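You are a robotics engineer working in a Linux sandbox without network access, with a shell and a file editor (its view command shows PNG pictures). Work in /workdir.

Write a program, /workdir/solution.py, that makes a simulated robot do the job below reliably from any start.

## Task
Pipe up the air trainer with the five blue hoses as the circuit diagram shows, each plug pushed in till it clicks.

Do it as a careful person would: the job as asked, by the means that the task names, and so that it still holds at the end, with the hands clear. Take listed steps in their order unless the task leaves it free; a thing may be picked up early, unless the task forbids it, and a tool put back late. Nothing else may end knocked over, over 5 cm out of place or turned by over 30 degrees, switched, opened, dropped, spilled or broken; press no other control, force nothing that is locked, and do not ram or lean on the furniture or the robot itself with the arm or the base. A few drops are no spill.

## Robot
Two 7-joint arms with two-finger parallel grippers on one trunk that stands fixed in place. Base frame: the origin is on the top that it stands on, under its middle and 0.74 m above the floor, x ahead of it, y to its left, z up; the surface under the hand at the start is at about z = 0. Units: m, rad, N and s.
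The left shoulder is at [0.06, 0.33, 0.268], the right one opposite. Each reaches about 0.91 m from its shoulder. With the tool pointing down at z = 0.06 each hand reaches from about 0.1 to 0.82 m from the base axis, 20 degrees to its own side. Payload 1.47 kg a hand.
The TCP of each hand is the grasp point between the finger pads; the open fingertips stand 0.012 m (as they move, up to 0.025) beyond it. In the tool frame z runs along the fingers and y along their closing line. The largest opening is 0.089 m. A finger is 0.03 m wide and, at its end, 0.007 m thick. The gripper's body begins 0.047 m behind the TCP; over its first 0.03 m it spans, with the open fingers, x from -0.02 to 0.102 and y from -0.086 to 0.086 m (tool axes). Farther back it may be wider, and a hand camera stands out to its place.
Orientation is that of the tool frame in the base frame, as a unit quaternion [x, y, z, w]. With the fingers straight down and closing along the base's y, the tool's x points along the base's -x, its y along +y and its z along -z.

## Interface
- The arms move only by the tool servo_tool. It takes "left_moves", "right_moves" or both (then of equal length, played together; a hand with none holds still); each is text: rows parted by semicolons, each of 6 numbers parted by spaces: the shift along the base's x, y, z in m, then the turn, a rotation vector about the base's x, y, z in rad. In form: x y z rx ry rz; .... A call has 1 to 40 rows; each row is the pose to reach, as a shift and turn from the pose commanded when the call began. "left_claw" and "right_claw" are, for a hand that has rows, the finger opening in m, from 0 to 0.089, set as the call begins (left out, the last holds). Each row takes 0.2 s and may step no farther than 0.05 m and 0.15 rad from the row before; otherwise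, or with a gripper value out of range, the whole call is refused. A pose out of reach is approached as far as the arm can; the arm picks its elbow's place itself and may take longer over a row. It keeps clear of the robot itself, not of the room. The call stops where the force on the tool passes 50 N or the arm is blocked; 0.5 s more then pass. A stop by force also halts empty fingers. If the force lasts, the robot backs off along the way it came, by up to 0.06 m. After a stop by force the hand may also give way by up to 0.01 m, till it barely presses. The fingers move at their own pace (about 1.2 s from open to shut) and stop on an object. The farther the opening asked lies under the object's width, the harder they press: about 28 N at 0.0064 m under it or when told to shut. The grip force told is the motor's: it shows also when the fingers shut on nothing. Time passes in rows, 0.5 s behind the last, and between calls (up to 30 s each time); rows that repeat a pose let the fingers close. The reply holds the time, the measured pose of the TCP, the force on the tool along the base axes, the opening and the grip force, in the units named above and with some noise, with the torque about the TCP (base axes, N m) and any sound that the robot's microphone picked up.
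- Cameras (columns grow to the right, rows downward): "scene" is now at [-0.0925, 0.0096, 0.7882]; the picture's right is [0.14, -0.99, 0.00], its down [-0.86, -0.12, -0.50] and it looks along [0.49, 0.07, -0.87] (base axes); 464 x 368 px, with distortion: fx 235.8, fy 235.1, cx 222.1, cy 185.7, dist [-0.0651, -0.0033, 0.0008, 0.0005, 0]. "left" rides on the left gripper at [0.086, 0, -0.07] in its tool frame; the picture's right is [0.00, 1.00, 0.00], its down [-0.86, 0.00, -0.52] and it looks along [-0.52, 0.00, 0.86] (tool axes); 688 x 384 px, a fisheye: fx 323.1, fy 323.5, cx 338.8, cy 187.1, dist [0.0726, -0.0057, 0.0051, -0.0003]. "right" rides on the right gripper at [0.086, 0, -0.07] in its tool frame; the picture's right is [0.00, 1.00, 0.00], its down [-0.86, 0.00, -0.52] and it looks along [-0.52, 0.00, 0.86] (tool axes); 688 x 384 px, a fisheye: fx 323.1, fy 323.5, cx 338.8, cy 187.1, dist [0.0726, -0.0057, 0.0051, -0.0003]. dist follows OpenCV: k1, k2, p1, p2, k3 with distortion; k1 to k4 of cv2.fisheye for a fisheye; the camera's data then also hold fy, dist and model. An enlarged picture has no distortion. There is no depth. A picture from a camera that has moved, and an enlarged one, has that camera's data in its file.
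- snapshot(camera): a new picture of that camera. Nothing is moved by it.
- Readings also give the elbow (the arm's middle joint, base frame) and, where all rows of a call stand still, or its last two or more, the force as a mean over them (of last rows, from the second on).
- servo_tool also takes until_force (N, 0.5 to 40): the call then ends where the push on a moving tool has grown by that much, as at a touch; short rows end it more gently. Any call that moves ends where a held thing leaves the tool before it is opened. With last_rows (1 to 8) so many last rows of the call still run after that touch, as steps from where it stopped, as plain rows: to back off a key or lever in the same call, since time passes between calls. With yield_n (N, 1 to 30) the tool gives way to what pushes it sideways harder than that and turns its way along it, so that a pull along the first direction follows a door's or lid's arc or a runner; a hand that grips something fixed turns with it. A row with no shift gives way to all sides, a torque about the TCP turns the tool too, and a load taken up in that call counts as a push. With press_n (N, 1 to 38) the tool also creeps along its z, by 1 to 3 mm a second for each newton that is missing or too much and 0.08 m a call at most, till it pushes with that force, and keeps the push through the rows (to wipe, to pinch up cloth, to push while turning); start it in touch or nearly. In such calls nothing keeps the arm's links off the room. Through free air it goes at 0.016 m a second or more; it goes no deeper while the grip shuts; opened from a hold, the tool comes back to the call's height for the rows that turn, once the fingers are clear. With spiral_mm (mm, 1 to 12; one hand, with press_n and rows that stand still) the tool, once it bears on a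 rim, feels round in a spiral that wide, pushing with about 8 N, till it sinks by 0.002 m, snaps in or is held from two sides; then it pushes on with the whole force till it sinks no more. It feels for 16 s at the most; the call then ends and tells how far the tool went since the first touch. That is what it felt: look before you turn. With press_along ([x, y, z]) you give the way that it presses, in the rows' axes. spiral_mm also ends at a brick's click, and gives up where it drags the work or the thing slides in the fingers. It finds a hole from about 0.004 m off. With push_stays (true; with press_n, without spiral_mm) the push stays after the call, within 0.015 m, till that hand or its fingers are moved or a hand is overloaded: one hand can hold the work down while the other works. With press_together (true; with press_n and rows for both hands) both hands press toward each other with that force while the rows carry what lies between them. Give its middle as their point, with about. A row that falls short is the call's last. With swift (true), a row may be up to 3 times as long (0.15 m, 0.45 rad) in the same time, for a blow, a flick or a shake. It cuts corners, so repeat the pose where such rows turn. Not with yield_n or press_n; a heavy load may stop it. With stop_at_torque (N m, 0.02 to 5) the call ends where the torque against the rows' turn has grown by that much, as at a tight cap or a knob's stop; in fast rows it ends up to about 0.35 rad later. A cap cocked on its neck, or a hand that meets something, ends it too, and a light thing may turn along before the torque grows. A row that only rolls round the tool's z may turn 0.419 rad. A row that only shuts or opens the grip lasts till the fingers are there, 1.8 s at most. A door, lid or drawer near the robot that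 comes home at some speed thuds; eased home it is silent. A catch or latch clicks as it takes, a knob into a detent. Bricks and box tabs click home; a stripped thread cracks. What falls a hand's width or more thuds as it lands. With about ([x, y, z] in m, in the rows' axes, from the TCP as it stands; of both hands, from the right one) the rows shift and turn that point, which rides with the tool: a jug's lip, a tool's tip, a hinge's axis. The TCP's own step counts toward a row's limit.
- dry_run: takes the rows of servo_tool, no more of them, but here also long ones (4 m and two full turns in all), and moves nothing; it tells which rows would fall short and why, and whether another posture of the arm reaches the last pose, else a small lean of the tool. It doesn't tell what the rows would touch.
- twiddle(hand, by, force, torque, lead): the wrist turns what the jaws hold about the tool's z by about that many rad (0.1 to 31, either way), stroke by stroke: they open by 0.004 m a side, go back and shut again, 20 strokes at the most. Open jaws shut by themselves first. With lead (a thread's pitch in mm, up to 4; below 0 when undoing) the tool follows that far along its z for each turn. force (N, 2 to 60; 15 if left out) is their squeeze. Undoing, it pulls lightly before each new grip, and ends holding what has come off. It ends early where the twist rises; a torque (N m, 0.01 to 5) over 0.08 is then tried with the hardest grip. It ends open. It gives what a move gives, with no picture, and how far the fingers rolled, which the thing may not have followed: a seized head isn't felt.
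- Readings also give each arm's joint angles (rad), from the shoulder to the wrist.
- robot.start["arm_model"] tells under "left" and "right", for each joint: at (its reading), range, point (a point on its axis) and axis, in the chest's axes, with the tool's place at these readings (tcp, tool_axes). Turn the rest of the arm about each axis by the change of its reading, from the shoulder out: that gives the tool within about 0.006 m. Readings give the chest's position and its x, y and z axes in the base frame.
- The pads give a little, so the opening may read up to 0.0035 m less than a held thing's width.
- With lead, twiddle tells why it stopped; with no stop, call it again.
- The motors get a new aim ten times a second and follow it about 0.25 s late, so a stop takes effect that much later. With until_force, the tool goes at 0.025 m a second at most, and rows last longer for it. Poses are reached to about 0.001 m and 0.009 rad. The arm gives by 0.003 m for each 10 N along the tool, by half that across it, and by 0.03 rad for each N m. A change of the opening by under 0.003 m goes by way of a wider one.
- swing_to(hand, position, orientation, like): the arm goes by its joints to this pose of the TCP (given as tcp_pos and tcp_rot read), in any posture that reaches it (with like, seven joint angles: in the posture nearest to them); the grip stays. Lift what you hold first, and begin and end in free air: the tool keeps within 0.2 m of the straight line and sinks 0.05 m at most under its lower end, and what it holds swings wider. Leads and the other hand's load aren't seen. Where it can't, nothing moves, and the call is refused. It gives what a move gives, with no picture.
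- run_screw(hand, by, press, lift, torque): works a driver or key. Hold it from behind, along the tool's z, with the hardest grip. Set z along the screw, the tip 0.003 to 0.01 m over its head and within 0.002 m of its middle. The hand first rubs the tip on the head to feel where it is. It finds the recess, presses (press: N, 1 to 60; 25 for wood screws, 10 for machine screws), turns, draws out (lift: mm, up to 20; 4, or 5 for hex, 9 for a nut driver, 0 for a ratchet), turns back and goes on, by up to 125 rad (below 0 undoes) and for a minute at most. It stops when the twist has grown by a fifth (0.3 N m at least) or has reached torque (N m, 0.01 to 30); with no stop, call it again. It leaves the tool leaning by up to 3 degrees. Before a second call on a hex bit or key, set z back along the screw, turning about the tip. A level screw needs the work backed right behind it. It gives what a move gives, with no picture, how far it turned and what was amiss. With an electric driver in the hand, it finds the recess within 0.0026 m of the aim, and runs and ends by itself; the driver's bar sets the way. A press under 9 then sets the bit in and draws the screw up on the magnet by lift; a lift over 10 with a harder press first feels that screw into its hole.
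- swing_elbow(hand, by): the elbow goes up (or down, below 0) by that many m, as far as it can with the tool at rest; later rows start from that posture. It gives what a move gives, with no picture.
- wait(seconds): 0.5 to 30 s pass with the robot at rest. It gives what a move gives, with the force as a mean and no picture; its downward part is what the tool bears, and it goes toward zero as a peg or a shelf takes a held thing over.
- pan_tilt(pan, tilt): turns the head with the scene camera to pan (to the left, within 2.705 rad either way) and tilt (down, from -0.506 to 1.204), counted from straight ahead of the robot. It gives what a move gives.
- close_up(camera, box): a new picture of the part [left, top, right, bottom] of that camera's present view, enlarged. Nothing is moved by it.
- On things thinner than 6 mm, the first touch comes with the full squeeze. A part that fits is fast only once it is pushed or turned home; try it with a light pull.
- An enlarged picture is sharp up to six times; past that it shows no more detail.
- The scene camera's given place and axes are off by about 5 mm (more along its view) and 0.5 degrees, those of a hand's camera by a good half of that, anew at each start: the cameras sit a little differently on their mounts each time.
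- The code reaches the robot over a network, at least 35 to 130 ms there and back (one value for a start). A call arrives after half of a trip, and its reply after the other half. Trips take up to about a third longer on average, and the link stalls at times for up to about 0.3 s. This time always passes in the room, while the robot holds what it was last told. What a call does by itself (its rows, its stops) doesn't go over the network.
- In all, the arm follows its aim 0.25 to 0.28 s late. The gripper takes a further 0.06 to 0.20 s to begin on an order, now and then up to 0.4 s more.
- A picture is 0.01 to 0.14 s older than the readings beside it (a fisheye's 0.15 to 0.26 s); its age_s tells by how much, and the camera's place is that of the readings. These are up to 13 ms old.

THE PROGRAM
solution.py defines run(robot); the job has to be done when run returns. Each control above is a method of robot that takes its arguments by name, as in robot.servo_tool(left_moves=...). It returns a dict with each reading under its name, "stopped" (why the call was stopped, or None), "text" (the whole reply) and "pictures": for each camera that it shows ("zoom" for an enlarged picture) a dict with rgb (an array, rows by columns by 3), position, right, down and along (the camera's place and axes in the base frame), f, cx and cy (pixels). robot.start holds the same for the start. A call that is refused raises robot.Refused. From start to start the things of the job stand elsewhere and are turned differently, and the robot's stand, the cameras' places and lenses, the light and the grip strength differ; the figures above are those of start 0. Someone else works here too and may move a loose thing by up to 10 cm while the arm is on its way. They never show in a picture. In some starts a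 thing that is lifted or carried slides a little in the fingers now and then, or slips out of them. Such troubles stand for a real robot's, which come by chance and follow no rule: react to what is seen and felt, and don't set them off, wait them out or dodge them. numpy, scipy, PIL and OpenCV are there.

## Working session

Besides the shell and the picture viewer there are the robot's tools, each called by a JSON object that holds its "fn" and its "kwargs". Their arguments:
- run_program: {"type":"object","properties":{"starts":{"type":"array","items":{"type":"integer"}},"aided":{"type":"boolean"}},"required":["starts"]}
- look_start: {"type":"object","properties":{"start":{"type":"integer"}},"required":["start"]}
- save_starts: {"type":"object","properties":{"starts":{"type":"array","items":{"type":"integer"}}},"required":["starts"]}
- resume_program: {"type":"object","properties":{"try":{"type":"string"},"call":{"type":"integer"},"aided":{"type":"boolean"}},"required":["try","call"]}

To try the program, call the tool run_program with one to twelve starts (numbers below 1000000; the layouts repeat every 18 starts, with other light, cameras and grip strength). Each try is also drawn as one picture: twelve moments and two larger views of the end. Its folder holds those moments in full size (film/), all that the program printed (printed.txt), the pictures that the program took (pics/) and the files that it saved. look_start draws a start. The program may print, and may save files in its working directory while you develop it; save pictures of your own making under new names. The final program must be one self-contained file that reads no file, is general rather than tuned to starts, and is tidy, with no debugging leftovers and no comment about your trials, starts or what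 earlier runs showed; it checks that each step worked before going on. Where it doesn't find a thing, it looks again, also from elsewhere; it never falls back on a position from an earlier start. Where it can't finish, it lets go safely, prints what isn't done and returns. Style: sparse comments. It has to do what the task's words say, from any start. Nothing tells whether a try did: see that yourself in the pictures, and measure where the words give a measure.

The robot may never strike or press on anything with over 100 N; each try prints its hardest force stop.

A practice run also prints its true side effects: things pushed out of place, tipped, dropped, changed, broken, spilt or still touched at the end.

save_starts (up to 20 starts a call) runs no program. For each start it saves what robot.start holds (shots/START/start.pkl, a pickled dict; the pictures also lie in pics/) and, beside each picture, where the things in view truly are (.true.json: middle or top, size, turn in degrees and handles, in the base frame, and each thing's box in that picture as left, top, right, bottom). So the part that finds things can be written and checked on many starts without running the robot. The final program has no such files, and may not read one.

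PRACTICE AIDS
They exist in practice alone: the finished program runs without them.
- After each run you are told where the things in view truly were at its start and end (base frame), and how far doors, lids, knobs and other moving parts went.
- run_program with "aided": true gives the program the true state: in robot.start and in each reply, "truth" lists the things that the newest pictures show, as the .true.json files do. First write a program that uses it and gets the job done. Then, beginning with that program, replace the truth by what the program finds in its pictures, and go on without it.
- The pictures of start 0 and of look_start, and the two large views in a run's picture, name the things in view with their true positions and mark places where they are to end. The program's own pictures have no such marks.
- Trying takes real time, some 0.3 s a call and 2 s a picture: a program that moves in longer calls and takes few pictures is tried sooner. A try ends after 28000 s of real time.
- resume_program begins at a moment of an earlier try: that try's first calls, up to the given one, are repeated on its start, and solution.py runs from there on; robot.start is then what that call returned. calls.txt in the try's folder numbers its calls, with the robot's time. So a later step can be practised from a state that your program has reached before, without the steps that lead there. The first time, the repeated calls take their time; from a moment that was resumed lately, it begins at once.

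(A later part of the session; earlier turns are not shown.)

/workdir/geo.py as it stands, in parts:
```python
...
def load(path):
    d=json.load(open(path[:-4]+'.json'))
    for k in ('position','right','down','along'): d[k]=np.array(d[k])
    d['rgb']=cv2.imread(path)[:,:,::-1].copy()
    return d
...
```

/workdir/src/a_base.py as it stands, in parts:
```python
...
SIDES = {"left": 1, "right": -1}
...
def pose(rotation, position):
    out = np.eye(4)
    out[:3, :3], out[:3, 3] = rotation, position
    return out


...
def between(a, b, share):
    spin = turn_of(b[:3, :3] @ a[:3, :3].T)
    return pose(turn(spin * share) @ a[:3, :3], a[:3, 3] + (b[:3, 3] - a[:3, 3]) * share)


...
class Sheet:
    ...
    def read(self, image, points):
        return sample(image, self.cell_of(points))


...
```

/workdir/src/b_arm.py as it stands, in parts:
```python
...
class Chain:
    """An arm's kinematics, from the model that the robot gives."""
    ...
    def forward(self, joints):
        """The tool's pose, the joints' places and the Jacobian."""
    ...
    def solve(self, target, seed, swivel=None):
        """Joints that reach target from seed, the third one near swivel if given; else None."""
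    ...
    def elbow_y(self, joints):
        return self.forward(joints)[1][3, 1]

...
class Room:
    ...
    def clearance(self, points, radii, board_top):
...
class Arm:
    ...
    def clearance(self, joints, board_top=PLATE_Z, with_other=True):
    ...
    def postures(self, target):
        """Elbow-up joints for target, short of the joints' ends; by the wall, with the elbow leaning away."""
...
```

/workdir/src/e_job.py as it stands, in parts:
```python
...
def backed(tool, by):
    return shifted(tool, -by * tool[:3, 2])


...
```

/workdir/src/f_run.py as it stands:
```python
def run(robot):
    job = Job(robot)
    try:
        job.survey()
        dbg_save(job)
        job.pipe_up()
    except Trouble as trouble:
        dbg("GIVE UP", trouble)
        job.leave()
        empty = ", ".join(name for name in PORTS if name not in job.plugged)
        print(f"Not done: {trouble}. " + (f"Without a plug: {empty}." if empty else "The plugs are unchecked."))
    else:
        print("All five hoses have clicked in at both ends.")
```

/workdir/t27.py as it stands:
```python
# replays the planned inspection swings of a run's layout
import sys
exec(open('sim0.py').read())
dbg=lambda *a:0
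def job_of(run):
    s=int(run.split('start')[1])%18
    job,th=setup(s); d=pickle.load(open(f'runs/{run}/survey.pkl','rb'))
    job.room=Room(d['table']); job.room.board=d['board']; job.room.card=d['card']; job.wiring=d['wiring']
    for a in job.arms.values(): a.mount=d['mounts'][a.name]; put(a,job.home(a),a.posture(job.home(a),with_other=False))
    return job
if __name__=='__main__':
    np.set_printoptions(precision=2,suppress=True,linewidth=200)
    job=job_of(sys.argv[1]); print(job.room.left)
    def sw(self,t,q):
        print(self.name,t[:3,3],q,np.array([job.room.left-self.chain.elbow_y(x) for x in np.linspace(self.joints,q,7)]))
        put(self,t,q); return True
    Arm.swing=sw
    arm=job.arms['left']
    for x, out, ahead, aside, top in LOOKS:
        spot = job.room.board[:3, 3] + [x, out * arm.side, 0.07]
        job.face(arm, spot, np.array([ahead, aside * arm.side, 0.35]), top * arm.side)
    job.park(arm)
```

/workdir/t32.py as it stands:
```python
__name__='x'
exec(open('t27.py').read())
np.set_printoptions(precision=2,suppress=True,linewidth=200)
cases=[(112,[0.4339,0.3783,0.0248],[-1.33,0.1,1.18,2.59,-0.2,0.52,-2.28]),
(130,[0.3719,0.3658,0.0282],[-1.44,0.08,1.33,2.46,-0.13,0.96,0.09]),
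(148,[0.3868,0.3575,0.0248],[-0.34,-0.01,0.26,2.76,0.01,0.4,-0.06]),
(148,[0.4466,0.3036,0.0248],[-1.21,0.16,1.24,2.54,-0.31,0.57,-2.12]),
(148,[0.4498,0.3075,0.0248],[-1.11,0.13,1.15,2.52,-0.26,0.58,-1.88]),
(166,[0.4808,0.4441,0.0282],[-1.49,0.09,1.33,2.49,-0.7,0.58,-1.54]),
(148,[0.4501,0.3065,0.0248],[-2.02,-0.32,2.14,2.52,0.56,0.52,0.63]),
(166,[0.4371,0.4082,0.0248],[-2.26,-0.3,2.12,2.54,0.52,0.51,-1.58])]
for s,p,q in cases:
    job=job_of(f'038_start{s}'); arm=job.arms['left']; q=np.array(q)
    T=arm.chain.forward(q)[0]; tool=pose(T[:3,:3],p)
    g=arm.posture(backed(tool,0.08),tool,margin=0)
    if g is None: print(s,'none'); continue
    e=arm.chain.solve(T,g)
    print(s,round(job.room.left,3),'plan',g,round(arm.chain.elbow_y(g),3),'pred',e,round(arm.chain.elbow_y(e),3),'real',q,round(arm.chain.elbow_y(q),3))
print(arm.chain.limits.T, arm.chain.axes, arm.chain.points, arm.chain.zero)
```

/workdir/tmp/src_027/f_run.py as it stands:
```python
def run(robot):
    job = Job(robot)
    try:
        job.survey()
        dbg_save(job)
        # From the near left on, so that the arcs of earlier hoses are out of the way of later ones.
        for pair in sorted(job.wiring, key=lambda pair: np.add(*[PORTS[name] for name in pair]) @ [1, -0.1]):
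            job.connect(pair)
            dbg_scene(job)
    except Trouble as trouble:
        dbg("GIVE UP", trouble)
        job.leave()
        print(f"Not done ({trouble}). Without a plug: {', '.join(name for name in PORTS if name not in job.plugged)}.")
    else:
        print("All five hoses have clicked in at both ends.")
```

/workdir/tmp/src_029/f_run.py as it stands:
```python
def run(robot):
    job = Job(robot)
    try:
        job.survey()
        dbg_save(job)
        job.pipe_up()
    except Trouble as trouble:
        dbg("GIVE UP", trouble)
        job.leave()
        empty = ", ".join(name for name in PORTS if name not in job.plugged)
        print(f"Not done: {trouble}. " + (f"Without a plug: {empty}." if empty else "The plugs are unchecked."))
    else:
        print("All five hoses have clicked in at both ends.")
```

```bash
cd /workdir; cat > t33.py <<'EOF'
__name__='x'
exec(open('t27.py').read())
np.set_printoptions(precision=2,suppress=True,linewidth=200)
data,model,ca,cp=pickle.load(open('runs/030_start36/drift.pkl','rb'))
ch={n:Chain(model[n],pose(np.array(ca).T,cp)) for n in SIDES}
for name,q0,p0,to,step,rest,q1,el,st in data:
    c=ch[name]; q=q0
    for s in np.linspace(0,1,30)[1:]:
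        q=c.solve(between(p0,to,s),q)
        if q is None: break
    if q is None: continue
    d=np.linalg.norm(c.forward(q)[1][3]-c.forward(q1)[1][3])
    if rest==0 or d>0.004: print(name[0],step,rest,(to-p0)[:3,3],q0,'pred',q[:3],'real',q1[:3],round(d,3))
EOF
python3 t33.py
```

```text
l 0.01 0 [-0.   -0.   -0.07] [ 0.11 -1.04  0.02  2.37  0.01  1.8   0.96] pred [ 0.11 -1.13  0.01] real [ 0.1  -1.13  0.02] 0.002
l 0.04 0 [0.   0.   0.17] [-1.18  0.33  1.03  2.04 -0.35  0.96  0.99] pred [-1.28  0.13  1.14] real [-1.29  0.13  1.15] 0.002
l 0.04 0 [-0.   0.  -0.1] [-0.39 -0.16  0.59  2.12  0.09  1.16 -1.59] pred [-0.39 -0.02  0.62] real [-0.38 -0.02  0.6 ] 0.0
l 0.04 0 [-0.   -0.    0.24] [ 0.59 -0.2   0.08  2.43  0.02  0.92  2.52] pred [ 0.59 -0.28  0.07] real [ 0.61 -0.29  0.06] 0.002
l 0.01 0 [-0.16 -0.    0.16] [ 0.07  0.05  0.34  2.   -0.01  1.09  0.47] pred [ 0.14 -0.48  0.34] real [ 0.14 -0.47  0.34] 0.001
l 0.01 0 [0.37 0.02 0.03] [-0.01 -0.82  0.56  2.15  0.4   1.72 -2.14] pred [0.01 0.56 0.69] real [0.02 0.56 0.67] 0.002
l 0.01 0 [ 0.   -0.   -0.05] [-1.52 -0.36  1.3   1.88  0.35  1.38 -1.59] pred [-1.55 -0.36  1.37] real [-1.55 -0.35  1.37] 0.001
l 0.01 0 [-0.06  0.28 -0.11] [ 0.98  0.31 -0.55  1.61  0.17  1.27  0.96] pred [ 0.78 -0.05 -0.8 ] real [ 0.72 -0.04 -0.74] 0.002
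l 0.04 0 [ 0.    0.   -0.22] [ 0.34 -0.49  0.01  1.97  0.    1.67  1.77] pred [ 0.34 -0.5   0.01] real [ 0.31 -0.5   0.04] 0.005
l 0.01 0 [ 0.23  0.05 -0.11] [ 0.66 -0.71  0.    2.19  0.    1.66 -0.72] pred [ 0.58 -0.11 -0.31] real [ 0.56 -0.11 -0.29] 0.001
l 0.04 0 [ 0.  -0.  -0.1] [-0.16 -1.02  0.    2.29  0.    1.88 -0.49] pred [-0.16 -1.18  0.  ] real [-0.15 -1.18  0.  ] 0.003
l 0.04 0 [-0.   -0.   -0.07] [ 0.79 -0.35 -0.    2.11  0.    1.39 -1.19] pred [ 0.79 -0.34 -0.  ] real [ 0.78 -0.34  0.  ] 0.001
l 0.01 0 [-0.02 -0.08 -0.02] [ 1.64 -0.58 -1.04  2.05 -0.5   1.43  0.78] pred [ 1.79 -0.43 -1.1 ] real [ 1.78 -0.43 -1.09] 0.003
l 0.04 0 [-0.2   0.05  0.03] [-0.04 -0.19 -0.01  1.98 -0.01  1.36 -1.09] pred [-0.12 -0.84 -0.12] real [-0.12 -0.84 -0.12] 0.001
l 0.01 0 [-0. -0.  0.] [ 1.23  0.76 -1.41  1.36  0.75  1.61  0.49] pred [ 1.22  0.76 -1.41] real [ 1.22  0.76 -1.41] 0.001
l 0.01 0 [ 0.   -0.    0.12] [ 0.03 -0.5  -0.02  2.38 -0.01  1.27 -0.83] pred [ 0.03 -0.47 -0.01] real [ 0.03 -0.47 -0.02] 0.001
l 0.04 0 [ 0.02 -0.04 -0.  ] [ 0.78 -0.32 -0.59  1.94 -0.17  1.47 -2.51] pred [ 0.81 -0.23 -0.57] real [ 0.81 -0.23 -0.56] 0.001
l 0.04 0 [0.08 0.03 0.15] [ 0.05  0.14  0.53  2.05 -0.09  0.98 -0.44] pred [0.03 0.27 0.49] real [0.04 0.26 0.48] 0.003
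l 0.01 0 [-0.04 -0.    0.19] [ 0.9  -0.09 -1.05  2.24 -0.1   0.95  0.03] pred [ 0.81 -0.41 -0.79] real [ 0.8  -0.4  -0.78] 0.003
l 0.04 0 [-0.    0.    0.19] [ 0.27 -0.32 -0.    2.34 -0.    1.13  0.74] pred [ 0.27 -0.3  -0.  ] real [ 0.25 -0.3   0.01] 0.002
l 0.04 0 [ 0.   -0.12  0.07] [ 1.41 -0.23 -1.4   2.12 -0.25  1.07  2.16] pred [ 1.49 -0.14 -1.23] real [ 1.49 -0.13 -1.22] 0.001
l 0.04 0 [ 0.31 -0.18 -0.11] [ 0.51 -1.03 -0.5   2.06 -0.47  2.    1.33] pred [ 0.89  0.03 -0.85] real [ 0.83  0.04 -0.79] 0.002
l 0.04 0 [-0.   -0.    0.05] [ 0.69 -0.23 -0.03  2.04 -0.01  1.33 -0.51] pred [ 0.69 -0.22 -0.03] real [ 0.69 -0.22 -0.02] 0.0
l 0.01 0 [-0.   -0.    0.11] [ 1.33 -0.38 -1.32  1.88 -0.37  1.37 -0.52] pred [ 1.44 -0.3  -1.38] real [ 1.43 -0.29 -1.38] 0.001
l 0.01 0 [ 0.12 -0.01 -0.2 ] [-0.2  -0.39  0.01  1.98  0.    1.55  1.41] pred [-0.17  0.05  0.05] real [-0.17  0.06  0.05] 0.0
l 0.01 0 [-0.   -0.    0.05] [ 0.83 -0.2  -1.06  1.96 -0.18  1.28 -1.57] pred [ 0.84 -0.19 -1.04] real [ 0.83 -0.18 -1.03] 0.003
l 0.01 0 [-0.1   0.28 -0.01] [ 0.58 -0.19 -0.01  1.93  0.    1.4   0.12] pred [ 0.36 -0.81 -0.35] real [ 0.33 -0.8  -0.33] 0.006
l 0.01 0 [-0. -0. -0.] [-0.43 -0.4  -0.01  2.04 -0.    1.5   0.21] pred [-0.43 -0.4  -0.01] real [-0.43 -0.4  -0.01] 0.001
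l 0.01 0 [-0.    0.   -0.26] [-1.91 -0.81  0.8   1.82  0.58  1.89  1.06] pred [-1.83 -1.01  1.19] real [-1.83 -1.    1.19] 0.003
l 0.01 0 [-0.  -0.  -0.2] [-0.72  0.24  0.55  1.22 -0.13  1.71  0.48] pred [-0.77  0.19  0.53] real [-0.74  0.19  0.49] 0.002
r 0.01 0 [-0.11 -0.1   0.01] [ 0.27  0.05  0.06  1.58 -0.    1.52 -1.67] pred [ 0.2  -0.38 -0.04] real [ 0.26 -0.38 -0.07] 0.005
r 0.01 0 [0.08 0.24 0.07] [-0.56 -0.81 -0.    2.65  0.    1.3   2.08] pred [-0.37 -0.71  0.52] real [-0.37 -0.71  0.52] 0.0
r 0.04 0 [ 0.    0.   -0.04] [ 1.15  0.53 -1.36  1.75  0.53  1.31  0.58] pred [ 1.13  0.56 -1.31] real [ 1.13  0.56 -1.3 ] 0.001
r 0.01 0 [ 0.   -0.   -0.08] [ 1.91 -1.07 -1.13  2.41 -0.92  1.47  2.7 ] pred [ 1.94 -1.08 -1.36] real [ 1.94 -1.08 -1.35] 0.0
r 0.01 0 [-0.   -0.    0.06] [ 0.27  0.28 -0.01  1.31  0.    1.56 -0.27] pred [ 0.27  0.36 -0.01] real [ 0.27  0.35 -0.01] 0.001
r 0.04 0 [-0.31 -0.03 -0.06] [ 0.49  0.12 -0.59  1.89  0.07  1.16 -2.3 ] pred [ 0.15 -1.12 -0.44] real [ 0.17 -1.14 -0.45] 0.006
r 0.04 0 [ 0.08  0.09 -0.1 ] [-1.85 -0.76  0.85  1.89  0.56  1.78 -2.03] pred [-1.78 -0.91  1.09] real [-1.78 -0.91  1.09] 0.001
r 0.04 0 [-0.03  0.06 -0.17] [-0.21 -0.22  0.6   1.68  0.13  1.65  2.35] pred [-0.15 -0.24  0.75] real [-0.14 -0.24  0.74] 0.0
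r 0.04 0 [-0.   -0.   -0.18] [ 1.02  0.15 -1.34  1.59  0.15  1.51 -0.1 ] pred [ 0.95  0.27 -1.23] real [ 0.94  0.27 -1.23] 0.0
r 0.01 0 [ 0.05 -0.35 -0.17] [ 1.45 -0.65 -0.55  2.08 -0.33  1.64 -0.24] pred [ 1.02 -1.21 -1.09] real [ 1.02 -1.21 -1.09] 0.001
r 0.04 0 [-0.    0.   -0.03] [ 0.28 -0.38  0.    1.9   0.    1.62  0.04] pred [ 0.28 -0.41  0.  ] real [ 0.28 -0.41  0.  ] 0.002
r 0.01 0 [ 0.   -0.   -0.03] [ 1.08 -0.73 -0.98  1.95 -0.59  1.64  0.42] pred [ 1.07 -0.76 -1.01] real [ 1.06 -0.75 -1.  ] 0.003
```

```bash
cd /workdir; python3 - <<'EOF'
s=open('t32.py').read()
s=s[:s.index('    e=arm.chain.solve')]+'''    def run(a,b,q):
        for x in np.linspace(0,1,40)[1:]: q=arm.chain.solve(between(a,b,x),q)
        return q
    e=run(backed(tool,0.08),T,g); b=run(T,backed(tool,0.08),q)
    Y=lambda q:round(arm.chain.elbow_y(q),3)
    print(s,'plan',g[:3],Y(g),'fine',e[:3],Y(e),'real',q[:3],Y(q),'implied start',b[:3],Y(b))
    print('     options',[(o[:3],Y(o),round(arm.clearance(o),3)) for o in arm.postures(backed(tool,0.08))])
'''
open('t34.py','w').write(s)
EOF
python3 t34.py | sed -E 's/np.float64//g; s/array//g'; sed -n '457,463p' runs/038_start112/calls.txt; sed -n '499,505p;536,545p' runs/038_start148/calls.txt
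```

```text
112 plan [-1.31 -0.28  1.2 ] 0.258 fine [-1.95 -0.14  1.86] 0.296 real [-1.33  0.1   1.18] 0.366 implied start [-1.23 -0.23  1.12] 0.272
     options [(([-0.68, -0.12,  0.56]), (0.313), (0.034)), (([-1.08, -0.18,  0.97]), (0.289), (0.048)), (([-1.31, -0.28,  1.2 ]), (0.258), (0.048)), (([-1.4 , -0.35,  1.29]), (0.236), (0.048)), (([-1.47, -0.44,  1.35]), (0.212), (0.048)), (([-0.13, -0.1 ,  0.  ]), (0.333), (0.014))]
130 plan [-1.56 -0.2   1.46] 0.276 fine [-1.78 -0.19  1.67] 0.282 real [-1.44  0.08  1.33] 0.359 implied start [-1.43 -0.09  1.33] 0.308
     options [(([-1.36, -0.07,  1.27]), (0.314), (0.029)), (([-1.56, -0.2 ,  1.46]), (0.276), (0.042)), (([-1.61, -0.31,  1.5 ]), (0.246), (0.042)), (([-1.64, -0.43,  1.51]), (0.215), (0.042)), (([-1.66, -0.55,  1.51]), (0.184), (0.042)), (([-0.09, -0.02,  0.  ]), (0.334), (0.009))]
148 plan [-0.35 -0.27  0.27] 0.307 fine [-0.37 -0.01  0.29] 0.333 real [-0.34 -0.01  0.26] 0.333 implied start [-0.32 -0.27  0.24] 0.309
     options [(([-0.35, -0.27,  0.27]), (0.307), (0.036)), (([-0.6 , -0.3 ,  0.54]), (0.283), (0.05)), (([-0.84, -0.36,  0.79]), (0.254), (0.05)), (([-0.96, -0.4 ,  0.91]), (0.237), (0.05)), (([-1.06, -0.46,  1.01]), (0.216), (0.05)), (([-0.09, -0.26, -0.  ]), (0.328), (0.015))]
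148 plan [-1.24 -0.27  1.32] 0.252 fine [-1.74 -0.21  1.83] 0.265 real [-1.21  0.16  1.24] 0.372 implied start [-1.17 -0.21  1.25] 0.268
     options [(([-0.62, -0.09,  0.7 ]), (0.31), (0.033)), (([-1.03, -0.16,  1.11]), (0.286), (0.057)), (([-1.24, -0.27,  1.32]), (0.252), (0.091)), (([-1.31, -0.35,  1.39]), (0.227), (0.09)), (([-1.35, -0.45,  1.43]), (0.201), (0.064)), (([ 0.08, -0.07,  0.  ]), (0.327), (0.016))]
148 plan [-1.25 -0.25  1.33] 0.257 fine [-1.75 -0.21  1.84] 0.266 real [-1.11  0.13  1.15] 0.362 implied start [-1.09 -0.16  1.17] 0.285
     options [(([-0.63, -0.08,  0.71]), (0.312), (0.031)), (([-1.04, -0.14,  1.11]), (0.29), (0.053)), (([-1.25, -0.25,  1.33]), (0.257), (0.086)), (([-1.32, -0.33,  1.4 ]), (0.233), (0.096)), (([-1.37, -0.43,  1.44]), (0.206), (0.07)), (([ 0.07, -0.06,  0.  ]), (0.327), (0.016))]
166 plan [-1.49 -0.13  1.37] 0.298 fine [-1.84 -0.12  1.69] 0.305 real [-1.49  0.09  1.33] 0.364 implied start [-1.45 -0.1   1.32] 0.306
     options [(([-1.26, -0.06,  1.13]), (0.321), (0.03)), (([-1.49, -0.13,  1.37]), (0.298), (0.031)), (([-1.55, -0.19,  1.43]), (0.28), (0.031)), (([-1.58, -0.26,  1.48]), (0.259), (0.031)), (([-1.6 , -0.33,  1.51]), (0.238), (0.031)), (([-0.13, -0.02,  0.  ]), (0.336), (0.015))]
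148 plan [-1.27 -0.23  1.34] 0.264 fine [-2.01 -0.33  2.13] 0.24 real [-2.02 -0.32  2.14] 0.242 implied start [-1.24 -0.2   1.3 ] 0.272
     options [(([-0.78, -0.08,  0.84]), (0.31), (0.033)), (([-1.18, -0.16,  1.24]), (0.282), (0.061)), (([-1.27, -0.23,  1.34]), (0.264), (0.074)), (([-1.34, -0.31,  1.41]), (0.24), (0.074)), (([-1.39, -0.4 ,  1.45]), (0.213), (0.074)), (([ 0.06, -0.05,  0.  ]), (0.328), (0.015))]
166 plan [-1.51 -0.27  1.32] 0.262 fine [-2.23 -0.32  2.09] 0.265 real [-2.26 -0.3   2.12] 0.271 implied start [-1.46 -0.22  1.26] 0.276
     options [(([-0.9 , -0.09,  0.7 ]), (0.319), (0.018)), (([-1.3 , -0.15,  1.11]), (0.296), (0.018)), (([-1.51, -0.27,  1.32]), (0.262), (0.018)), (([-1.58, -0.35,  1.39]), (0.238), (0.018)), (([-1.63, -0.45,  1.43]), (0.212), (0.018)), (([-0.2 , -0.07,  0.  ]), (0.336), (0.015))]
457 880.2 s swing_to
458 881.5 s wait
459 881.5 s snapshot
460 888.2 s swing_to
461 889.2 s servo_tool
462 892.1 s servo_tool
463 893.1 s servo_tool
499 984.8 s swing_to
500 985.8 s wait
501 985.9 s snapshot
502 992.4 s swing_to
503 993.5 s servo_tool
504 996.2 s servo_tool
505 997.4 s servo_tool
536 1066.8 s wait
537 1066.9 s snapshot
538 1069.8 s swing_to
539 1070.7 s servo_tool
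540 1074.8 s servo_tool
541 1076.7 s servo_tool
542 1078.1 s servo_tool
543 1081.6 s servo_tool
544 1083.8 s servo_tool
545 1085.0 s swing_to
```

```bash
cd /workdir; ls; wc -l src/*.py; cat build.sh clean.sh mock.sh
```

```text
__pycache__
build.sh
chk.py
chk2.py
clean.sh
dbg.py
e1.py
ed.py
exp.py
exp10.py
exp11.py
exp2.py
exp3.py
exp4.py
exp5.py
exp6.py
exp7.py
exp8.py
exp9.py
geo.py
hand.py
lg.sh
lib0.py
mkres.sh
mock.sh
mont.py
pic.py
pics
runs
shots
show.py
sim0.py
solution.py
src
start0
survey.py
t1.py
t10.py
t11.py
t12.py
t13.py
t14.py
t15.py
t16.py
t17.py
t18.py
t19.py
t2.py
t20.py
t21.py
t22.py
t23.py
t24.py
t25.py
t26.py
t27.py
t28.py
t29.py
t3.py
t30.py
t31.py
t32.py
t33.py
t34.py
t4.py
t5.py
t6.py
t7.py
t8.py
t9.py
t9b.py
tmp
tr3.py
  214 src/a_base.py
  365 src/b_arm.py
  175 src/c_board.py
  138 src/d_plugs.py
  117 src/d_thicket.py
  766 src/e_job.py
   13 src/f_run.py
 1788 total
#!/bin/bash
cat src/[a-e]_*.py dbg.py ${1:-src/f_run.py} > solution.py && python3 -m py_compile solution.py
#!/bin/bash
cat src/[a-f]_*.py | grep -vE '^\s*dbg\w*\(' > solution.py && python3 -m py_compile solution.py
grep -n -E "dbg|STATE" solution.py
awk 'length > 120 {print FILENAME": "FNR": "length}' solution.py
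python3 -m pyflakes solution.py 2>/dev/null
wc -l solution.py
(timeout 550 python3 t9.py 0 18 > tmp/o1.txt 2>&1 &  timeout 550 python3 t9.py 18 36 > tmp/o2.txt 2>&1; wait); grep -c approach tmp/o1.txt tmp/o2.txt; grep -hE "^k|TROUBLE|slow|Error" tmp/o1.txt tmp/o2.txt | grep -B1 -E "TROUBLE|slow|Error" | head -24; grep -h approach tmp/o[12].txt | awk '{print $(NF-2)"/"$(NF-1)}' | sort | uniq -c | xargs; date
```

```bash
cd /workdir; cat src/a_base.py src/b_arm.py
```

```text
"""Pipes up the air trainer as its circuit diagram shows.

The plugs lie flat and the ports face up, so each plug is picked up by its nut
with one hand and passed to the other, which takes the sleeve from behind and
pushes the plug in. The loose end of a hose is laid beside the trainer meanwhile.
"""
import collections
import contextlib
import itertools

import cv2
import numpy as np
from scipy import ndimage
from scipy.optimize import least_squares, minimize
from scipy.spatial import cKDTree
from scipy.spatial.transform import Rotation

UP, FLAT = np.array([0.0, 0.0, 1.0]), np.array([1.0, 1.0, 0.0])
SIDES = {"left": 1, "right": -1}

# The trainer, in its own frame: x away from the operator, y to the left.
PORTS = {
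    "cylinder A": (0.075, 0.080), "cylinder B": (0.075, -0.070),
    "supply P1": (0.0, 0.135), "supply P2": (-0.050, 0.135),
    "main valve X": (0.0, 0.035), "main valve P": (0.0, -0.015),
    "main valve A": (0.0, -0.065), "main valve B": (0.0, -0.115),
    "button valve P": (-0.075, 0.050), "button valve A": (-0.075, 0.005),
}
LAYOUT, PORT_Z = np.array(list(PORTS.values())), 0.058
BOARD_HALF, PLATE_Z, BLOCK_Z = np.array([0.115, 0.17]), 0.015, 0.046
BLOCKS = np.array([  # lowest and highest corner: cylinder, supply, main valve, button valve, red button
    [[0.050, -0.157, 0], [0.096, 0.105, BLOCK_Z]], [[-0.082, 0.113, 0], [0.035, 0.157, BLOCK_Z]],
    [[-0.027, -0.165, 0], [0.014, 0.057, BLOCK_Z]], [[-0.106, -0.088, 0], [-0.060, 0.072, BLOCK_Z]],
    [[-0.105, -0.085, 0], [-0.060, -0.040, 0.066]]])
CARD_HALF_WIDTH, CARD_HEIGHT, CARD_LEAN = 0.21, 0.265, 0.5

# A plug's frame has its origin between sleeve and nut, and x toward the tip.
PLUG_R, SLEEVE, NUT, TIP = 0.006, 0.020, 0.008, 0.020
SEATED_Z, PLUG_TOP = PORT_Z + NUT, PORT_Z + NUT + SLEEVE
HOSE_R, HOSE_LENGTH, TRACE_STEP = 0.002, 0.34, 0.005

FINGER_END = 0.0245
CAMERA_AT = np.array([0.086, 0.0, -0.07])
CAMERA_LOOK = np.array([-0.516, 0.0, 0.856])


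class Trouble(Exception):
    """A step did not work."""


class NoWay(Trouble):
    """A hand has no free way to where it should go."""


# ---------------------------------------------------------------- geometry

def unit(v):
    v = np.asarray(v, float)
    return v / np.linalg.norm(v)


def heading(angle):
    return np.array([np.cos(angle), np.sin(angle), 0.0])


def bearing(v):
    return np.arctan2(v[1], v[0])


def wrap(angle):
    return (angle + np.pi) % (2 * np.pi) - np.pi


def turn(vector):
    return cv2.Rodrigues(np.array(vector, float))[0]


def turn_of(matrix):
    return Rotation.from_matrix(matrix).as_rotvec()


def axes(z, toward_x):
    z = unit(z)
    x = unit(np.asarray(toward_x, float) - z * np.dot(toward_x, z))
    return np.column_stack([x, np.cross(z, x), z])


def pose(rotation, position):
    out = np.eye(4)
    out[:3, :3], out[:3, 3] = rotation, position
    return out


def flat_pose(x, y, yaw, z=0.0):
    return pose(turn(UP * yaw), [x, y, z])


def shifted(frame, by):
    return pose(frame[:3, :3], frame[:3, 3] + by)


def carry(frame, points):
    return np.asarray(points, float) @ frame[:3, :3].T + frame[:3, 3]


def inverse(frame):
    return np.linalg.inv(frame)


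def between(a, b, share):
    spin = turn_of(b[:3, :3] @ a[:3, :3].T)
    return pose(turn(spin * share) @ a[:3, :3], a[:3, 3] + (b[:3, 3] - a[:3, 3]) * share)


def gap(a, b):
    """Distance and angle between two frames."""
    return (np.linalg.norm(a[:3, 3] - b[:3, 3]),
            np.linalg.norm(turn_of(b[:3, :3] @ a[:3, :3].T)))


def subdivide(way):
    """The frames after the first, with more of them in between."""
    fine = []
    for a, b in zip(way, way[1:]):
        far, angle = gap(a, b)
        count = int(max(far / 0.05, angle / 0.25)) + 1
        fine += [between(a, b, (i + 1) / count) for i in range(count)]
    return fine


def lens(mount):
    """A hand camera's pose in its tool's frame; mount is how it differs from the nominal one."""
    return pose(axes(CAMERA_LOOK, [0, 1, 0]), CAMERA_AT) @ pose(turn(mount[3:]), mount[:3])


def looking_from(eye, target, top):
    """The tool's pose for a hand camera at eye that faces target, its picture's top toward top."""
    rotation = axes(np.subtract(target, eye), top) @ axes(CAMERA_LOOK, [1, 0, 0]).T
    return pose(rotation, eye - rotation @ CAMERA_AT)


class View:
    """A picture and its camera, at the given pose or else where the picture says."""

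    def __init__(self, picture, camera=None):
        if camera is None:
            camera = pose(axes(picture["along"], picture["right"]), picture["position"])
        self.picture, self.rgb = picture, np.asarray(picture["rgb"])
        self.axes, self.eye = camera[:3, :3], camera[:3, 3]
        self.focal = np.array([picture["f"], picture.get("fy", picture["f"])])
        self.centre = np.array([picture["cx"], picture["cy"]]) - 0.5
        self.fisheye = picture.get("model") == "fisheye"
        self.dist = np.asarray(picture.get("dist", np.zeros(5)), float)

    def project(self, points):
        local = (np.asarray(points, float) - self.eye) @ self.axes
        d = self.dist
        if self.fisheye:
            radius = np.hypot(local[..., 0], local[..., 1]) + 1e-12
            angle = np.arctan2(radius, local[..., 2])
            a2 = np.minimum(angle, 1.4) ** 2
            bent = angle * (1 + a2 * (d[0] + a2 * (d[1] + a2 * (d[2] + a2 * d[3]))))
            flat = local[..., :2] * (bent / radius)[..., None]
        else:
            flat = local[..., :2] / np.maximum(local[..., 2:], 1e-4)
            x, y = flat[..., 0], flat[..., 1]
            r2 = np.minimum(x * x + y * y, 2.5)
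            k = 1 + r2 * (d[0] + r2 * (d[1] + r2 * d[4]))
            flat = np.stack([x * k + 2 * d[2] * x * y + d[3] * (r2 + 2 * x * x),
                             y * k + 2 * d[3] * x * y + d[2] * (r2 + 2 * y * y)], -1)
        return flat * self.focal + self.centre

    def sees(self, points, margin=0):
        uv = self.project(points)
        size = np.array(self.rgb.shape[1::-1]) - 1
        return np.all((uv >= margin) & (uv <= size - margin), -1)

    def box_round(self, points):
        """A square part of the picture that holds the points."""
        uv = self.project(points).reshape(-1, 2)
        size = np.array(self.rgb.shape[1::-1])
        side = min(np.ptp(uv, axis=0).max(), size.min())
        corner = np.clip((uv.min(0) + uv.max(0) - side) / 2, 0, size - side)
        return [int(v) for v in (*corner, *(corner + side))]


class Sheet:
    """A view redrawn on the x-y plane of a frame; rows run along y, columns along x."""

    def __init__(self, view, frame, half, cell):
        self.frame, self.cell = frame, cell
        self.middle = np.round(np.asarray(half) / cell).astype(int)
        cols, rows = np.meshgrid(np.arange(2 * self.middle[0] + 1), np.arange(2 * self.middle[1] + 1))
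        self.points = self.point(np.stack([cols, rows], -1))
        uv = view.project(self.points).astype(np.float32)
        self.rgb = cv2.remap(view.rgb, uv[..., 0], uv[..., 1], cv2.INTER_LINEAR,
                             borderMode=cv2.BORDER_REPLICATE).astype(np.float32)
        self.seen = view.sees(self.points)

    def point(self, cells):
        local = (np.asarray(cells, float) - self.middle) * self.cell
        return local @ self.frame[:3, :2].T + self.frame[:3, 3]

    def cell_of(self, points):
        return (np.asarray(points) - self.frame[:3, 3]) @ self.frame[:3, :2] / self.cell + self.middle

    def read(self, image, points):
        return sample(image, self.cell_of(points))


def sample(image, uv):
    return ndimage.map_coordinates(image, [uv[..., 1], uv[..., 0]], order=1, mode="nearest")


# ---------------------------------------------------------------- arms

HAND_BALLS = np.array([
    [0, 0, -0.245, 0.055], [0, 0, -0.195, 0.048], [0, 0, -0.15, 0.046],
    [0, 0.018, -0.11, 0.04], [0, -0.018, -0.11, 0.04], [-0.038, 0, -0.097, 0.027],
    [0, 0.03, -0.068, 0.028], [0, -0.03, -0.068, 0.028],
    [0, 0.048, -0.035, 0.02], [0, -0.048, -0.035, 0.02], [0, 0, -0.005, 0.024],
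    [0.09, 0, -0.081, 0.021], [0.06, 0, -0.103, 0.012]])
ARM_RADII = np.array([0.07, 0.08, 0.115, 0.085, 0.07, 0.06, 0.07])
BALL_RADII = np.concatenate([ARM_RADII, HAND_BALLS[:, 3]])
ELBOW, FINGERS = 2, len(ARM_RADII) + 10
MOST_FOLDED, MOST_RAKED, ELBOW_BULGE = 3.01, -1.2, 0.133

# Places to try between two postures: each joint's share of its way, and a step aside from there.
DETOURS = np.random.default_rng(0).uniform([[[0]], [[-0.3]]], [[[1]], [[0.3]]], (2, 200, 7))


class Chain:
    """An arm's kinematics, from the model that the robot gives."""

    def __init__(self, model, chest):
        self.zero = np.array(model["at"])
        self.limits = np.array(model["range"]) + [0.07, -0.07]
        self.points = carry(chest, model["point"])
        self.axes = np.array([chest[:3, :3] @ unit(a) for a in model["axis"]])
        tool = Rotation.from_matrix(np.array(model["tool_axes"]).T).as_matrix()
        self.tool = chest @ pose(tool, model["tcp"])
        self.shoulder = self.points[0]

    def forward(self, joints):
        """The tool's pose, the joints' places and the Jacobian."""
        rotation, shift = np.eye(3), np.zeros(3)
        points, lines = np.empty((7, 3)), np.empty((7, 3))
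        for i, (point, axis) in enumerate(zip(self.points, self.axes)):
            points[i], lines[i] = rotation @ point + shift, rotation @ axis
            rotation = rotation @ turn(axis * (joints[i] - self.zero[i]))
            shift = points[i] - rotation @ point
        tool = pose(rotation, shift) @ self.tool
        return tool, points, np.vstack([np.cross(lines, tool[:3, 3] - points).T, 0.3 * lines.T])

    def solve(self, target, seed, swivel=None):
        """Joints that reach target from seed, the third one near swivel if given; else None."""
        joints = np.array(seed, float)
        for step in range(50):
            tool, _, jacobian = self.forward(joints)
            error = np.concatenate([target[:3, 3] - tool[:3, 3],
                                    0.3 * cv2.Rodrigues(target[:3, :3] @ tool[:3, :3].T)[0].ravel()])
            back = jacobian.T @ np.linalg.inv(jacobian @ jacobian.T + 2e-5 * np.eye(6))
            pull = np.zeros(7)
            if swivel is not None and step < 35:
                pull[2] = swivel - joints[2]
            change = back @ (error - jacobian @ pull) + pull
            joints = np.clip(joints + change * min(1, 0.5 / (np.abs(change).max() + 1e-9)), *self.limits.T)
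            if np.abs(change).max() < 2e-3:
                break
        return joints if np.linalg.norm(error) < 1.5e-3 else None

    def posture(self, target, swivel=0.0):
        """The elbow-up joints for target, or None."""
        out = bearing(carry(target, [0, 0, -0.2]) - self.shoulder)
        seed = np.array([out * self.axes[0][2], -0.3, 0, 2.2, 0, 1.2, 0])
        tool = self.forward(seed)[0]
        spin = tool[:3, :3].T @ axes(tool[:3, 2], target[:3, 0])
        roll = np.arctan2(spin[1, 0], spin[0, 0]) * np.sign(self.axes[6] @ self.tool[:3, 2])
        for start in (roll, -np.sign(roll) * 2.7):
            seed[6] = np.clip(start, *self.limits[6])
            joints = self.solve(target, seed, swivel)
            if joints is not None and abs(joints[4]) < 2.2 and joints[5] > 0.15:
                return joints
        return None

    def elbow_y(self, joints):
        return self.forward(joints)[1][3, 1]

    def leaning(self, target, joints):
        """Postures for target from joints on, with the elbow ever farther to the right."""
        found = [joints]
        for _ in range(16):
            idle = 0.2 * np.linalg.svd(self.forward(joints)[2])[2][-1]
            joints = self.solve(target, min(joints + idle, joints - idle, key=self.elbow_y))
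            if joints is None or len(found) > 5:
                break
            if self.elbow_y(joints) < self.elbow_y(found[-1]) - 0.015:
                found.append(joints)
        return found

    def balls(self, joints):
        tool, points, _ = self.forward(joints)
        shoulder, elbow, wrist = points[0], points[3], points[4]
        upper = [shoulder + (elbow - shoulder) * s for s in (0.35, 0.7, 1)]
        fore = [elbow + (wrist - elbow) * s for s in (0.25, 0.5, 0.75, 1)]
        return np.vstack([upper, fore, carry(tool, HAND_BALLS[:, :3])])


class Room:
    """What the arms have to keep clear of."""

    def __init__(self, table):
        self.near, self.far, self.right, self.left = table
        self.board = None
        self.card = None

    def off_board(self, points):
        local = carry(inverse(self.board), points)
        return np.linalg.norm(np.maximum(np.abs(local[..., :2]) - BOARD_HALF, 0), axis=-1)

    def off_card(self, points):
        x, y, z = np.moveaxis(carry(inverse(self.card), points), -1, 0)
        outside = [np.abs(y) - CARD_HALF_WIDTH, z - CARD_HEIGHT,
                   z * np.sin(CARD_LEAN) - x * np.cos(CARD_LEAN)]
        return np.linalg.norm(np.maximum(outside, 0), axis=0)

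    def off_edge(self, points):
        x, y = points[..., 0], points[..., 1]
        return np.min([x - self.near, self.far - x, y - self.right, self.left - y], axis=0)

    def off_parts(self, points):
        """How far points lie from the trainer's blocks and ports."""
        local = carry(inverse(self.board), points)[..., None, :]
        blocks = np.linalg.norm(local - np.clip(local, BLOCKS[:, 0], BLOCKS[:, 1]), axis=-1)
        ports = np.hypot(np.maximum(np.linalg.norm(local[..., :2] - LAYOUT, axis=-1) - 0.008, 0),
                         np.maximum(local[..., 2] - PORT_Z, 0))
        return np.minimum(blocks.min(-1), ports.min(-1))

    def ground(self, points):
        """The height of what is under points, as if all ports held plugs."""
        local = carry(inverse(self.board), points)[..., None, :2]
        blocks = np.all((local > BLOCKS[:, 0, :2]) & (local < BLOCKS[:, 1, :2]), -1) * BLOCKS[:, 1, 2]
        plugs = (np.linalg.norm(local - LAYOUT, axis=-1) < 0.01) * PLUG_TOP
        return np.max([blocks.max(-1), plugs.max(-1), (self.off_board(points) < 0.001) * PLATE_Z], axis=0)

    def clearance(self, points, radii, board_top):
        x, y, z = points.T
        room = [self.left - y, self.far - x, z + 0.02,
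                np.hypot(np.maximum(np.abs(x + 0.02) - 0.03, 0), y) - 0.035]
        if self.board is not None:
            room += [np.hypot(self.off_board(points), np.maximum(z - board_top, 0)), self.off_parts(points)]
        if self.card is not None:
            room.append(self.off_card(points))
        return (np.min(room, axis=0) - radii).min()


class Arm:
    def __init__(self, job, name):
        self.job, self.name, self.side = job, name, SIDES[name]
        start = job.robot.start
        chest = pose(np.array(start["chest axes"]).T, start["chest position"])
        self.chain = Chain(start["arm_model"][name], chest)
        self.mount = np.zeros(6)
        self.other = None
        self.held = None
        self.leash = None

    def reading(self, what):
        return np.asarray(self.job.readings[f"{self.name}_{what}"], float)

    @property
    def pose(self):
        return pose(Rotation.from_quat(self.reading("tcp_rot")).as_matrix(), self.reading("tcp_pos"))

    @property
    def joints(self):
        return self.reading("joint angles")

    @property
    def width(self):
        return float(self.reading("grip_width"))

    @property
    def overhang(self):
        """How far the held plug is from the fingers' ends, along its hose."""
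        return np.linalg.norm(self.held[:3, 3] - UP * FINGER_END)

    def off_wall(self, elbow_y):
        return self.job.room.left - ELBOW_BULGE - elbow_y

    def spares_wall(self, frame, joints):
        """Whether the elbow keeps off the wall in a short move from joints to frame."""
        after = self.chain.solve(frame, joints)
        return after is None or self.off_wall(self.chain.elbow_y(after)) > -0.003

    def clearance(self, joints, board_top=PLATE_Z, with_other=True):
        balls = self.chain.balls(joints)
        least = min(self.job.room.clearance(balls, BALL_RADII, board_top), self.off_wall(balls[ELBOW, 1]))
        hand, radii = balls[len(ARM_RADII):], HAND_BALLS[:, 3]
        for chain in (self.chain, self.other.chain):
            column = np.clip(hand, chain.shoulder * FLAT, chain.shoulder)
            least = min(least, (np.linalg.norm(hand - column, axis=1) - radii).min() - 0.075)
        if self.leash is not None:
            least = min(least, HOSE_LENGTH - 0.015 - self.overhang - np.linalg.norm(balls[FINGERS] - self.leash))
        if with_other:
            apart = np.linalg.norm(balls[:, None] - self.other.chain.balls(self.other.joints), axis=2)
            least = min(least, (apart - BALL_RADII - BALL_RADII[:, None]).min())
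        return least

    def postures(self, target):
        """Elbow-up joints for target, short of the joints' ends; by the wall, with the elbow leaning away."""
        upright = self.chain.posture(target)
        if upright is None or upright[3] > MOST_FOLDED:
            return []
        if self.off_wall(self.chain.elbow_y(upright)) < 0.05:
            options = sorted(self.chain.leaning(target, upright),
                             key=lambda joints: -min(self.off_wall(self.chain.elbow_y(joints)), 0.025))
        else:
            options = itertools.chain([upright], (self.chain.posture(target, by) for by in (0.6, -0.6, 1.1, -1.1)))
        return (joints for joints in options if joints is not None and joints[1] > MOST_RAKED)

    def posture(self, target, *then, margin=0.005, **how):
        """Joints for target from which the straight way through the further frames is free; else None."""
        for joints in self.postures(target):
            if self.clearance(joints, **how) > margin and self.is_free(then, joints, margin, **how):
                return joints
        return None

    def is_free(self, frames, joints, margin=0.0, **how):
        for frame in subdivide([self.chain.forward(joints)[0], *frames]):
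            joints = self.chain.solve(frame, joints)
            if joints is None or self.clearance(joints, **how) < margin:
                return False
        return True

    def move(self, *frames, claw=None, step=0.04, rest=0, **options):
        """Goes straight through frames, easing in and out, and stands for rest rows."""
        way = [self.pose, *(frames or [self.pose])]
        marks = np.cumsum([0] + [max(far / step, angle / (3.3 * step), 1e-6)
                                 for far, angle in map(gap, way, way[1:])])
        count = int(np.ceil(marks[-1] + 2)) if marks[-1] > 2 else int(np.ceil(marks[-1]))
        pace = np.minimum(np.minimum(np.arange(1, count + 1), np.arange(count, 0, -1)) / 3, 1)
        goals = []
        for mark in np.cumsum(pace) / pace.sum() * marks[-1]:
            i = min(np.searchsorted(marks, mark), len(way) - 1) - 1
            goals.append(between(way[i], way[i + 1], (mark - marks[i]) / (marks[i + 1] - marks[i])))
        goals += [goals[-1]] * rest
        base, heard = way[0], ""
        if claw is not None:
            options[self.name + "_claw"] = claw
        while goals:
            rows = []
            while goals and len(rows) < 40 and gap(base, goals[0])[1] < 2.8:
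                last = goals.pop(0)
                rows.append([*(last[:3, 3] - base[:3, 3]), *turn_of(last[:3, :3] @ base[:3, :3].T)])
            text = "; ".join(" ".join(f"{v:.5f}" for v in row) for row in rows)
            reply = self.job.call("servo_tool", **{self.name + "_moves": text}, **options)
            heard += reply["text"]
            if reply["stopped"]:
                break
            base = last
        return {"stopped": reply["stopped"], "text": heard}

    def go(self, *frames, **options):
        """As move, but the last frame has to be reached."""
        stopped = self.move(*frames, **options)["stopped"]
        far, angle = gap(self.pose, frames[-1])
        if stopped or far > 0.012 or angle > 0.08:
            raise Trouble(f"the {self.name} hand ended {far:.3f} m and {angle:.2f} rad short ({stopped})")

    def settle_on(self, frame, within=0.0005):
        for _ in range(3):
            far, angle = gap(self.pose, frame)
            if far < within and angle < 0.01:
                return
            self.move(frame, rest=2)

    def grip(self, opening):
        self.move(claw=opening)
        return self.width

    def swing(self, target, joints):
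        """Goes to target by the joints; False if the robot finds no way."""
        try:
            reply = self.job.call("swing_to", hand=self.name, position=target[:3, 3].tolist(), like=joints.tolist(),
                                  orientation=Rotation.from_matrix(target[:3, :3]).as_quat().tolist())
        except Trouble:
            return False
        dbg_swing(self, joints)
        if reply["stopped"]:
            raise Trouble(f"the {self.name} arm was stopped ({reply['stopped']})")
        return True

    def glide(self, *frames, **options):
        """As go, for long ways: the elbow is set anew wherever it drifts aside or nears something."""
        way = subdivide([self.pose, *frames])
        while way:
            joints, leg = self.joints, []
            first, floor = joints[2], min(self.clearance(joints) - 0.003, 0.01)
            while way and joints is not None and abs(joints[2] - first) < 0.4 and self.clearance(joints) > floor:
                if not self.spares_wall(way[0], joints):
                    break
                leg.append(way.pop(0))
                joints = self.chain.solve(leg[-1], joints)
            if leg:
                self.go(*leg, **options)
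            here = leg[-1] if leg else self.pose
            better = self.posture(here, *way[:2], margin=0.0) if way else None
            if better is not None and (not leg or np.abs(better - self.joints).max() > 0.3):
                self.follow(self.route(here, better, PLATE_Z) or [], here)
            if not leg and not self.spares_wall(way[0], self.joints):
                raise NoWay(f"the {self.name} elbow is by the wall")

    def route(self, target, goal, board_top):
        """A list of joints that leads freely to goal, over raised places or by a detour if need be; else None."""
        start = self.joints
        floor = min(0.008, self.clearance(start, board_top) - 0.003, self.clearance(goal, board_top) - 0.003)

        def height(joints):
            return self.chain.forward(joints)[0][2, 3]

        def free(a, b):
            lowest = min(height(a), height(b)) - 0.03
            return all(self.clearance(q, board_top) > floor and height(q) > lowest
                       for q in np.linspace(a, b, int(np.abs(b - a).max() / 0.12) + 3))

        def raised(frame, joints, swivel):
            toward = (self.job.home(self)[:3, 3] - frame[:3, 3]) * FLAT
            lifts = [UP * 0.12, UP * 0.2 + toward * 0.5, toward + UP * max(0.4 - frame[2, 3], 0)]
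            solved = [self.chain.solve(shifted(frame, lift), joints, swivel) for lift in lifts]
            return enumerate([[]] + [[q] for q in solved if q is not None])

        # The same place of the elbow, with the shoulder turned half round.
        twin = np.array([wrap(goal[0] + np.pi), -goal[1], wrap(goal[2] + np.pi), *goal[3:]])
        for end in (goal, twin) if abs(twin[2]) < 2.4 else (goal,):
            pairs = itertools.product(raised(self.pose, start, end[2]), raised(target, end, end[2]))
            for (_, first), (_, second) in sorted(pairs, key=lambda pair: pair[0][0] + pair[1][0]):
                stops = [start, *first, *second, end]
                if all(map(free, stops, stops[1:])):
                    return stops[1:]
        for via in np.clip(start + (goal - start) * DETOURS[0] + DETOURS[1], *self.chain.limits.T):
            fit = height(via) > max(height(start), height(goal)) and self.clearance(via, board_top) > floor + 0.005
            if fit and free(start, via) and free(via, goal):
                dbg("DETOUR", self.name, start, via, goal)
                return [via, goal]
        return None

    def follow(self, stops, target):
        """Swings through the stops; in shorter pieces by the wall, or where the robot declines a long one."""
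        for joints in stops:
            frame = target if joints is stops[-1] else self.chain.forward(joints)[0]
            pieces = np.linspace(self.joints, joints, 4)[1:-1]
            tight = min(self.off_wall(self.chain.elbow_y(q)) for q in pieces) < 0.04
            if (tight and np.abs(joints - self.joints).max() > 2) or not self.swing(frame, joints):
                if not (all(self.swing(self.chain.forward(q)[0], q) for q in pieces) and self.swing(frame, joints)):
                    return False
        return True

    def travel(self, *targets, then=(), board_top=0.14, margin=0.0):
        """Goes to the first of the targets that has a free way, in a posture fit for the frames that follow."""
        for target in targets:
            goal = self.posture(target, *then, margin=margin)
            stops = None if goal is None else self.route(target, goal, board_top)
            if stops and self.follow(stops, target):
                return
        raise NoWay(f"the {self.name} hand has no free way to {np.round(targets[0][:3, 3], 2)}")

    def view(self, picture):
        return View(picture, self.pose @ lens(self.mount))

    def look(self, points=None):
        """A picture from the hand at rest; an enlarged one of the points, if given."""
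        self.job.call("wait", seconds=0.5)
        if points is None:
            return self.view(self.job.call("snapshot", camera=self.name)["pictures"][self.name])
        box = self.view(self.job.robot.start["pictures"][self.name]).box_round(points)
        return self.view(self.job.call("close_up", camera=self.name, box=box)["pictures"]["zoom"])
```

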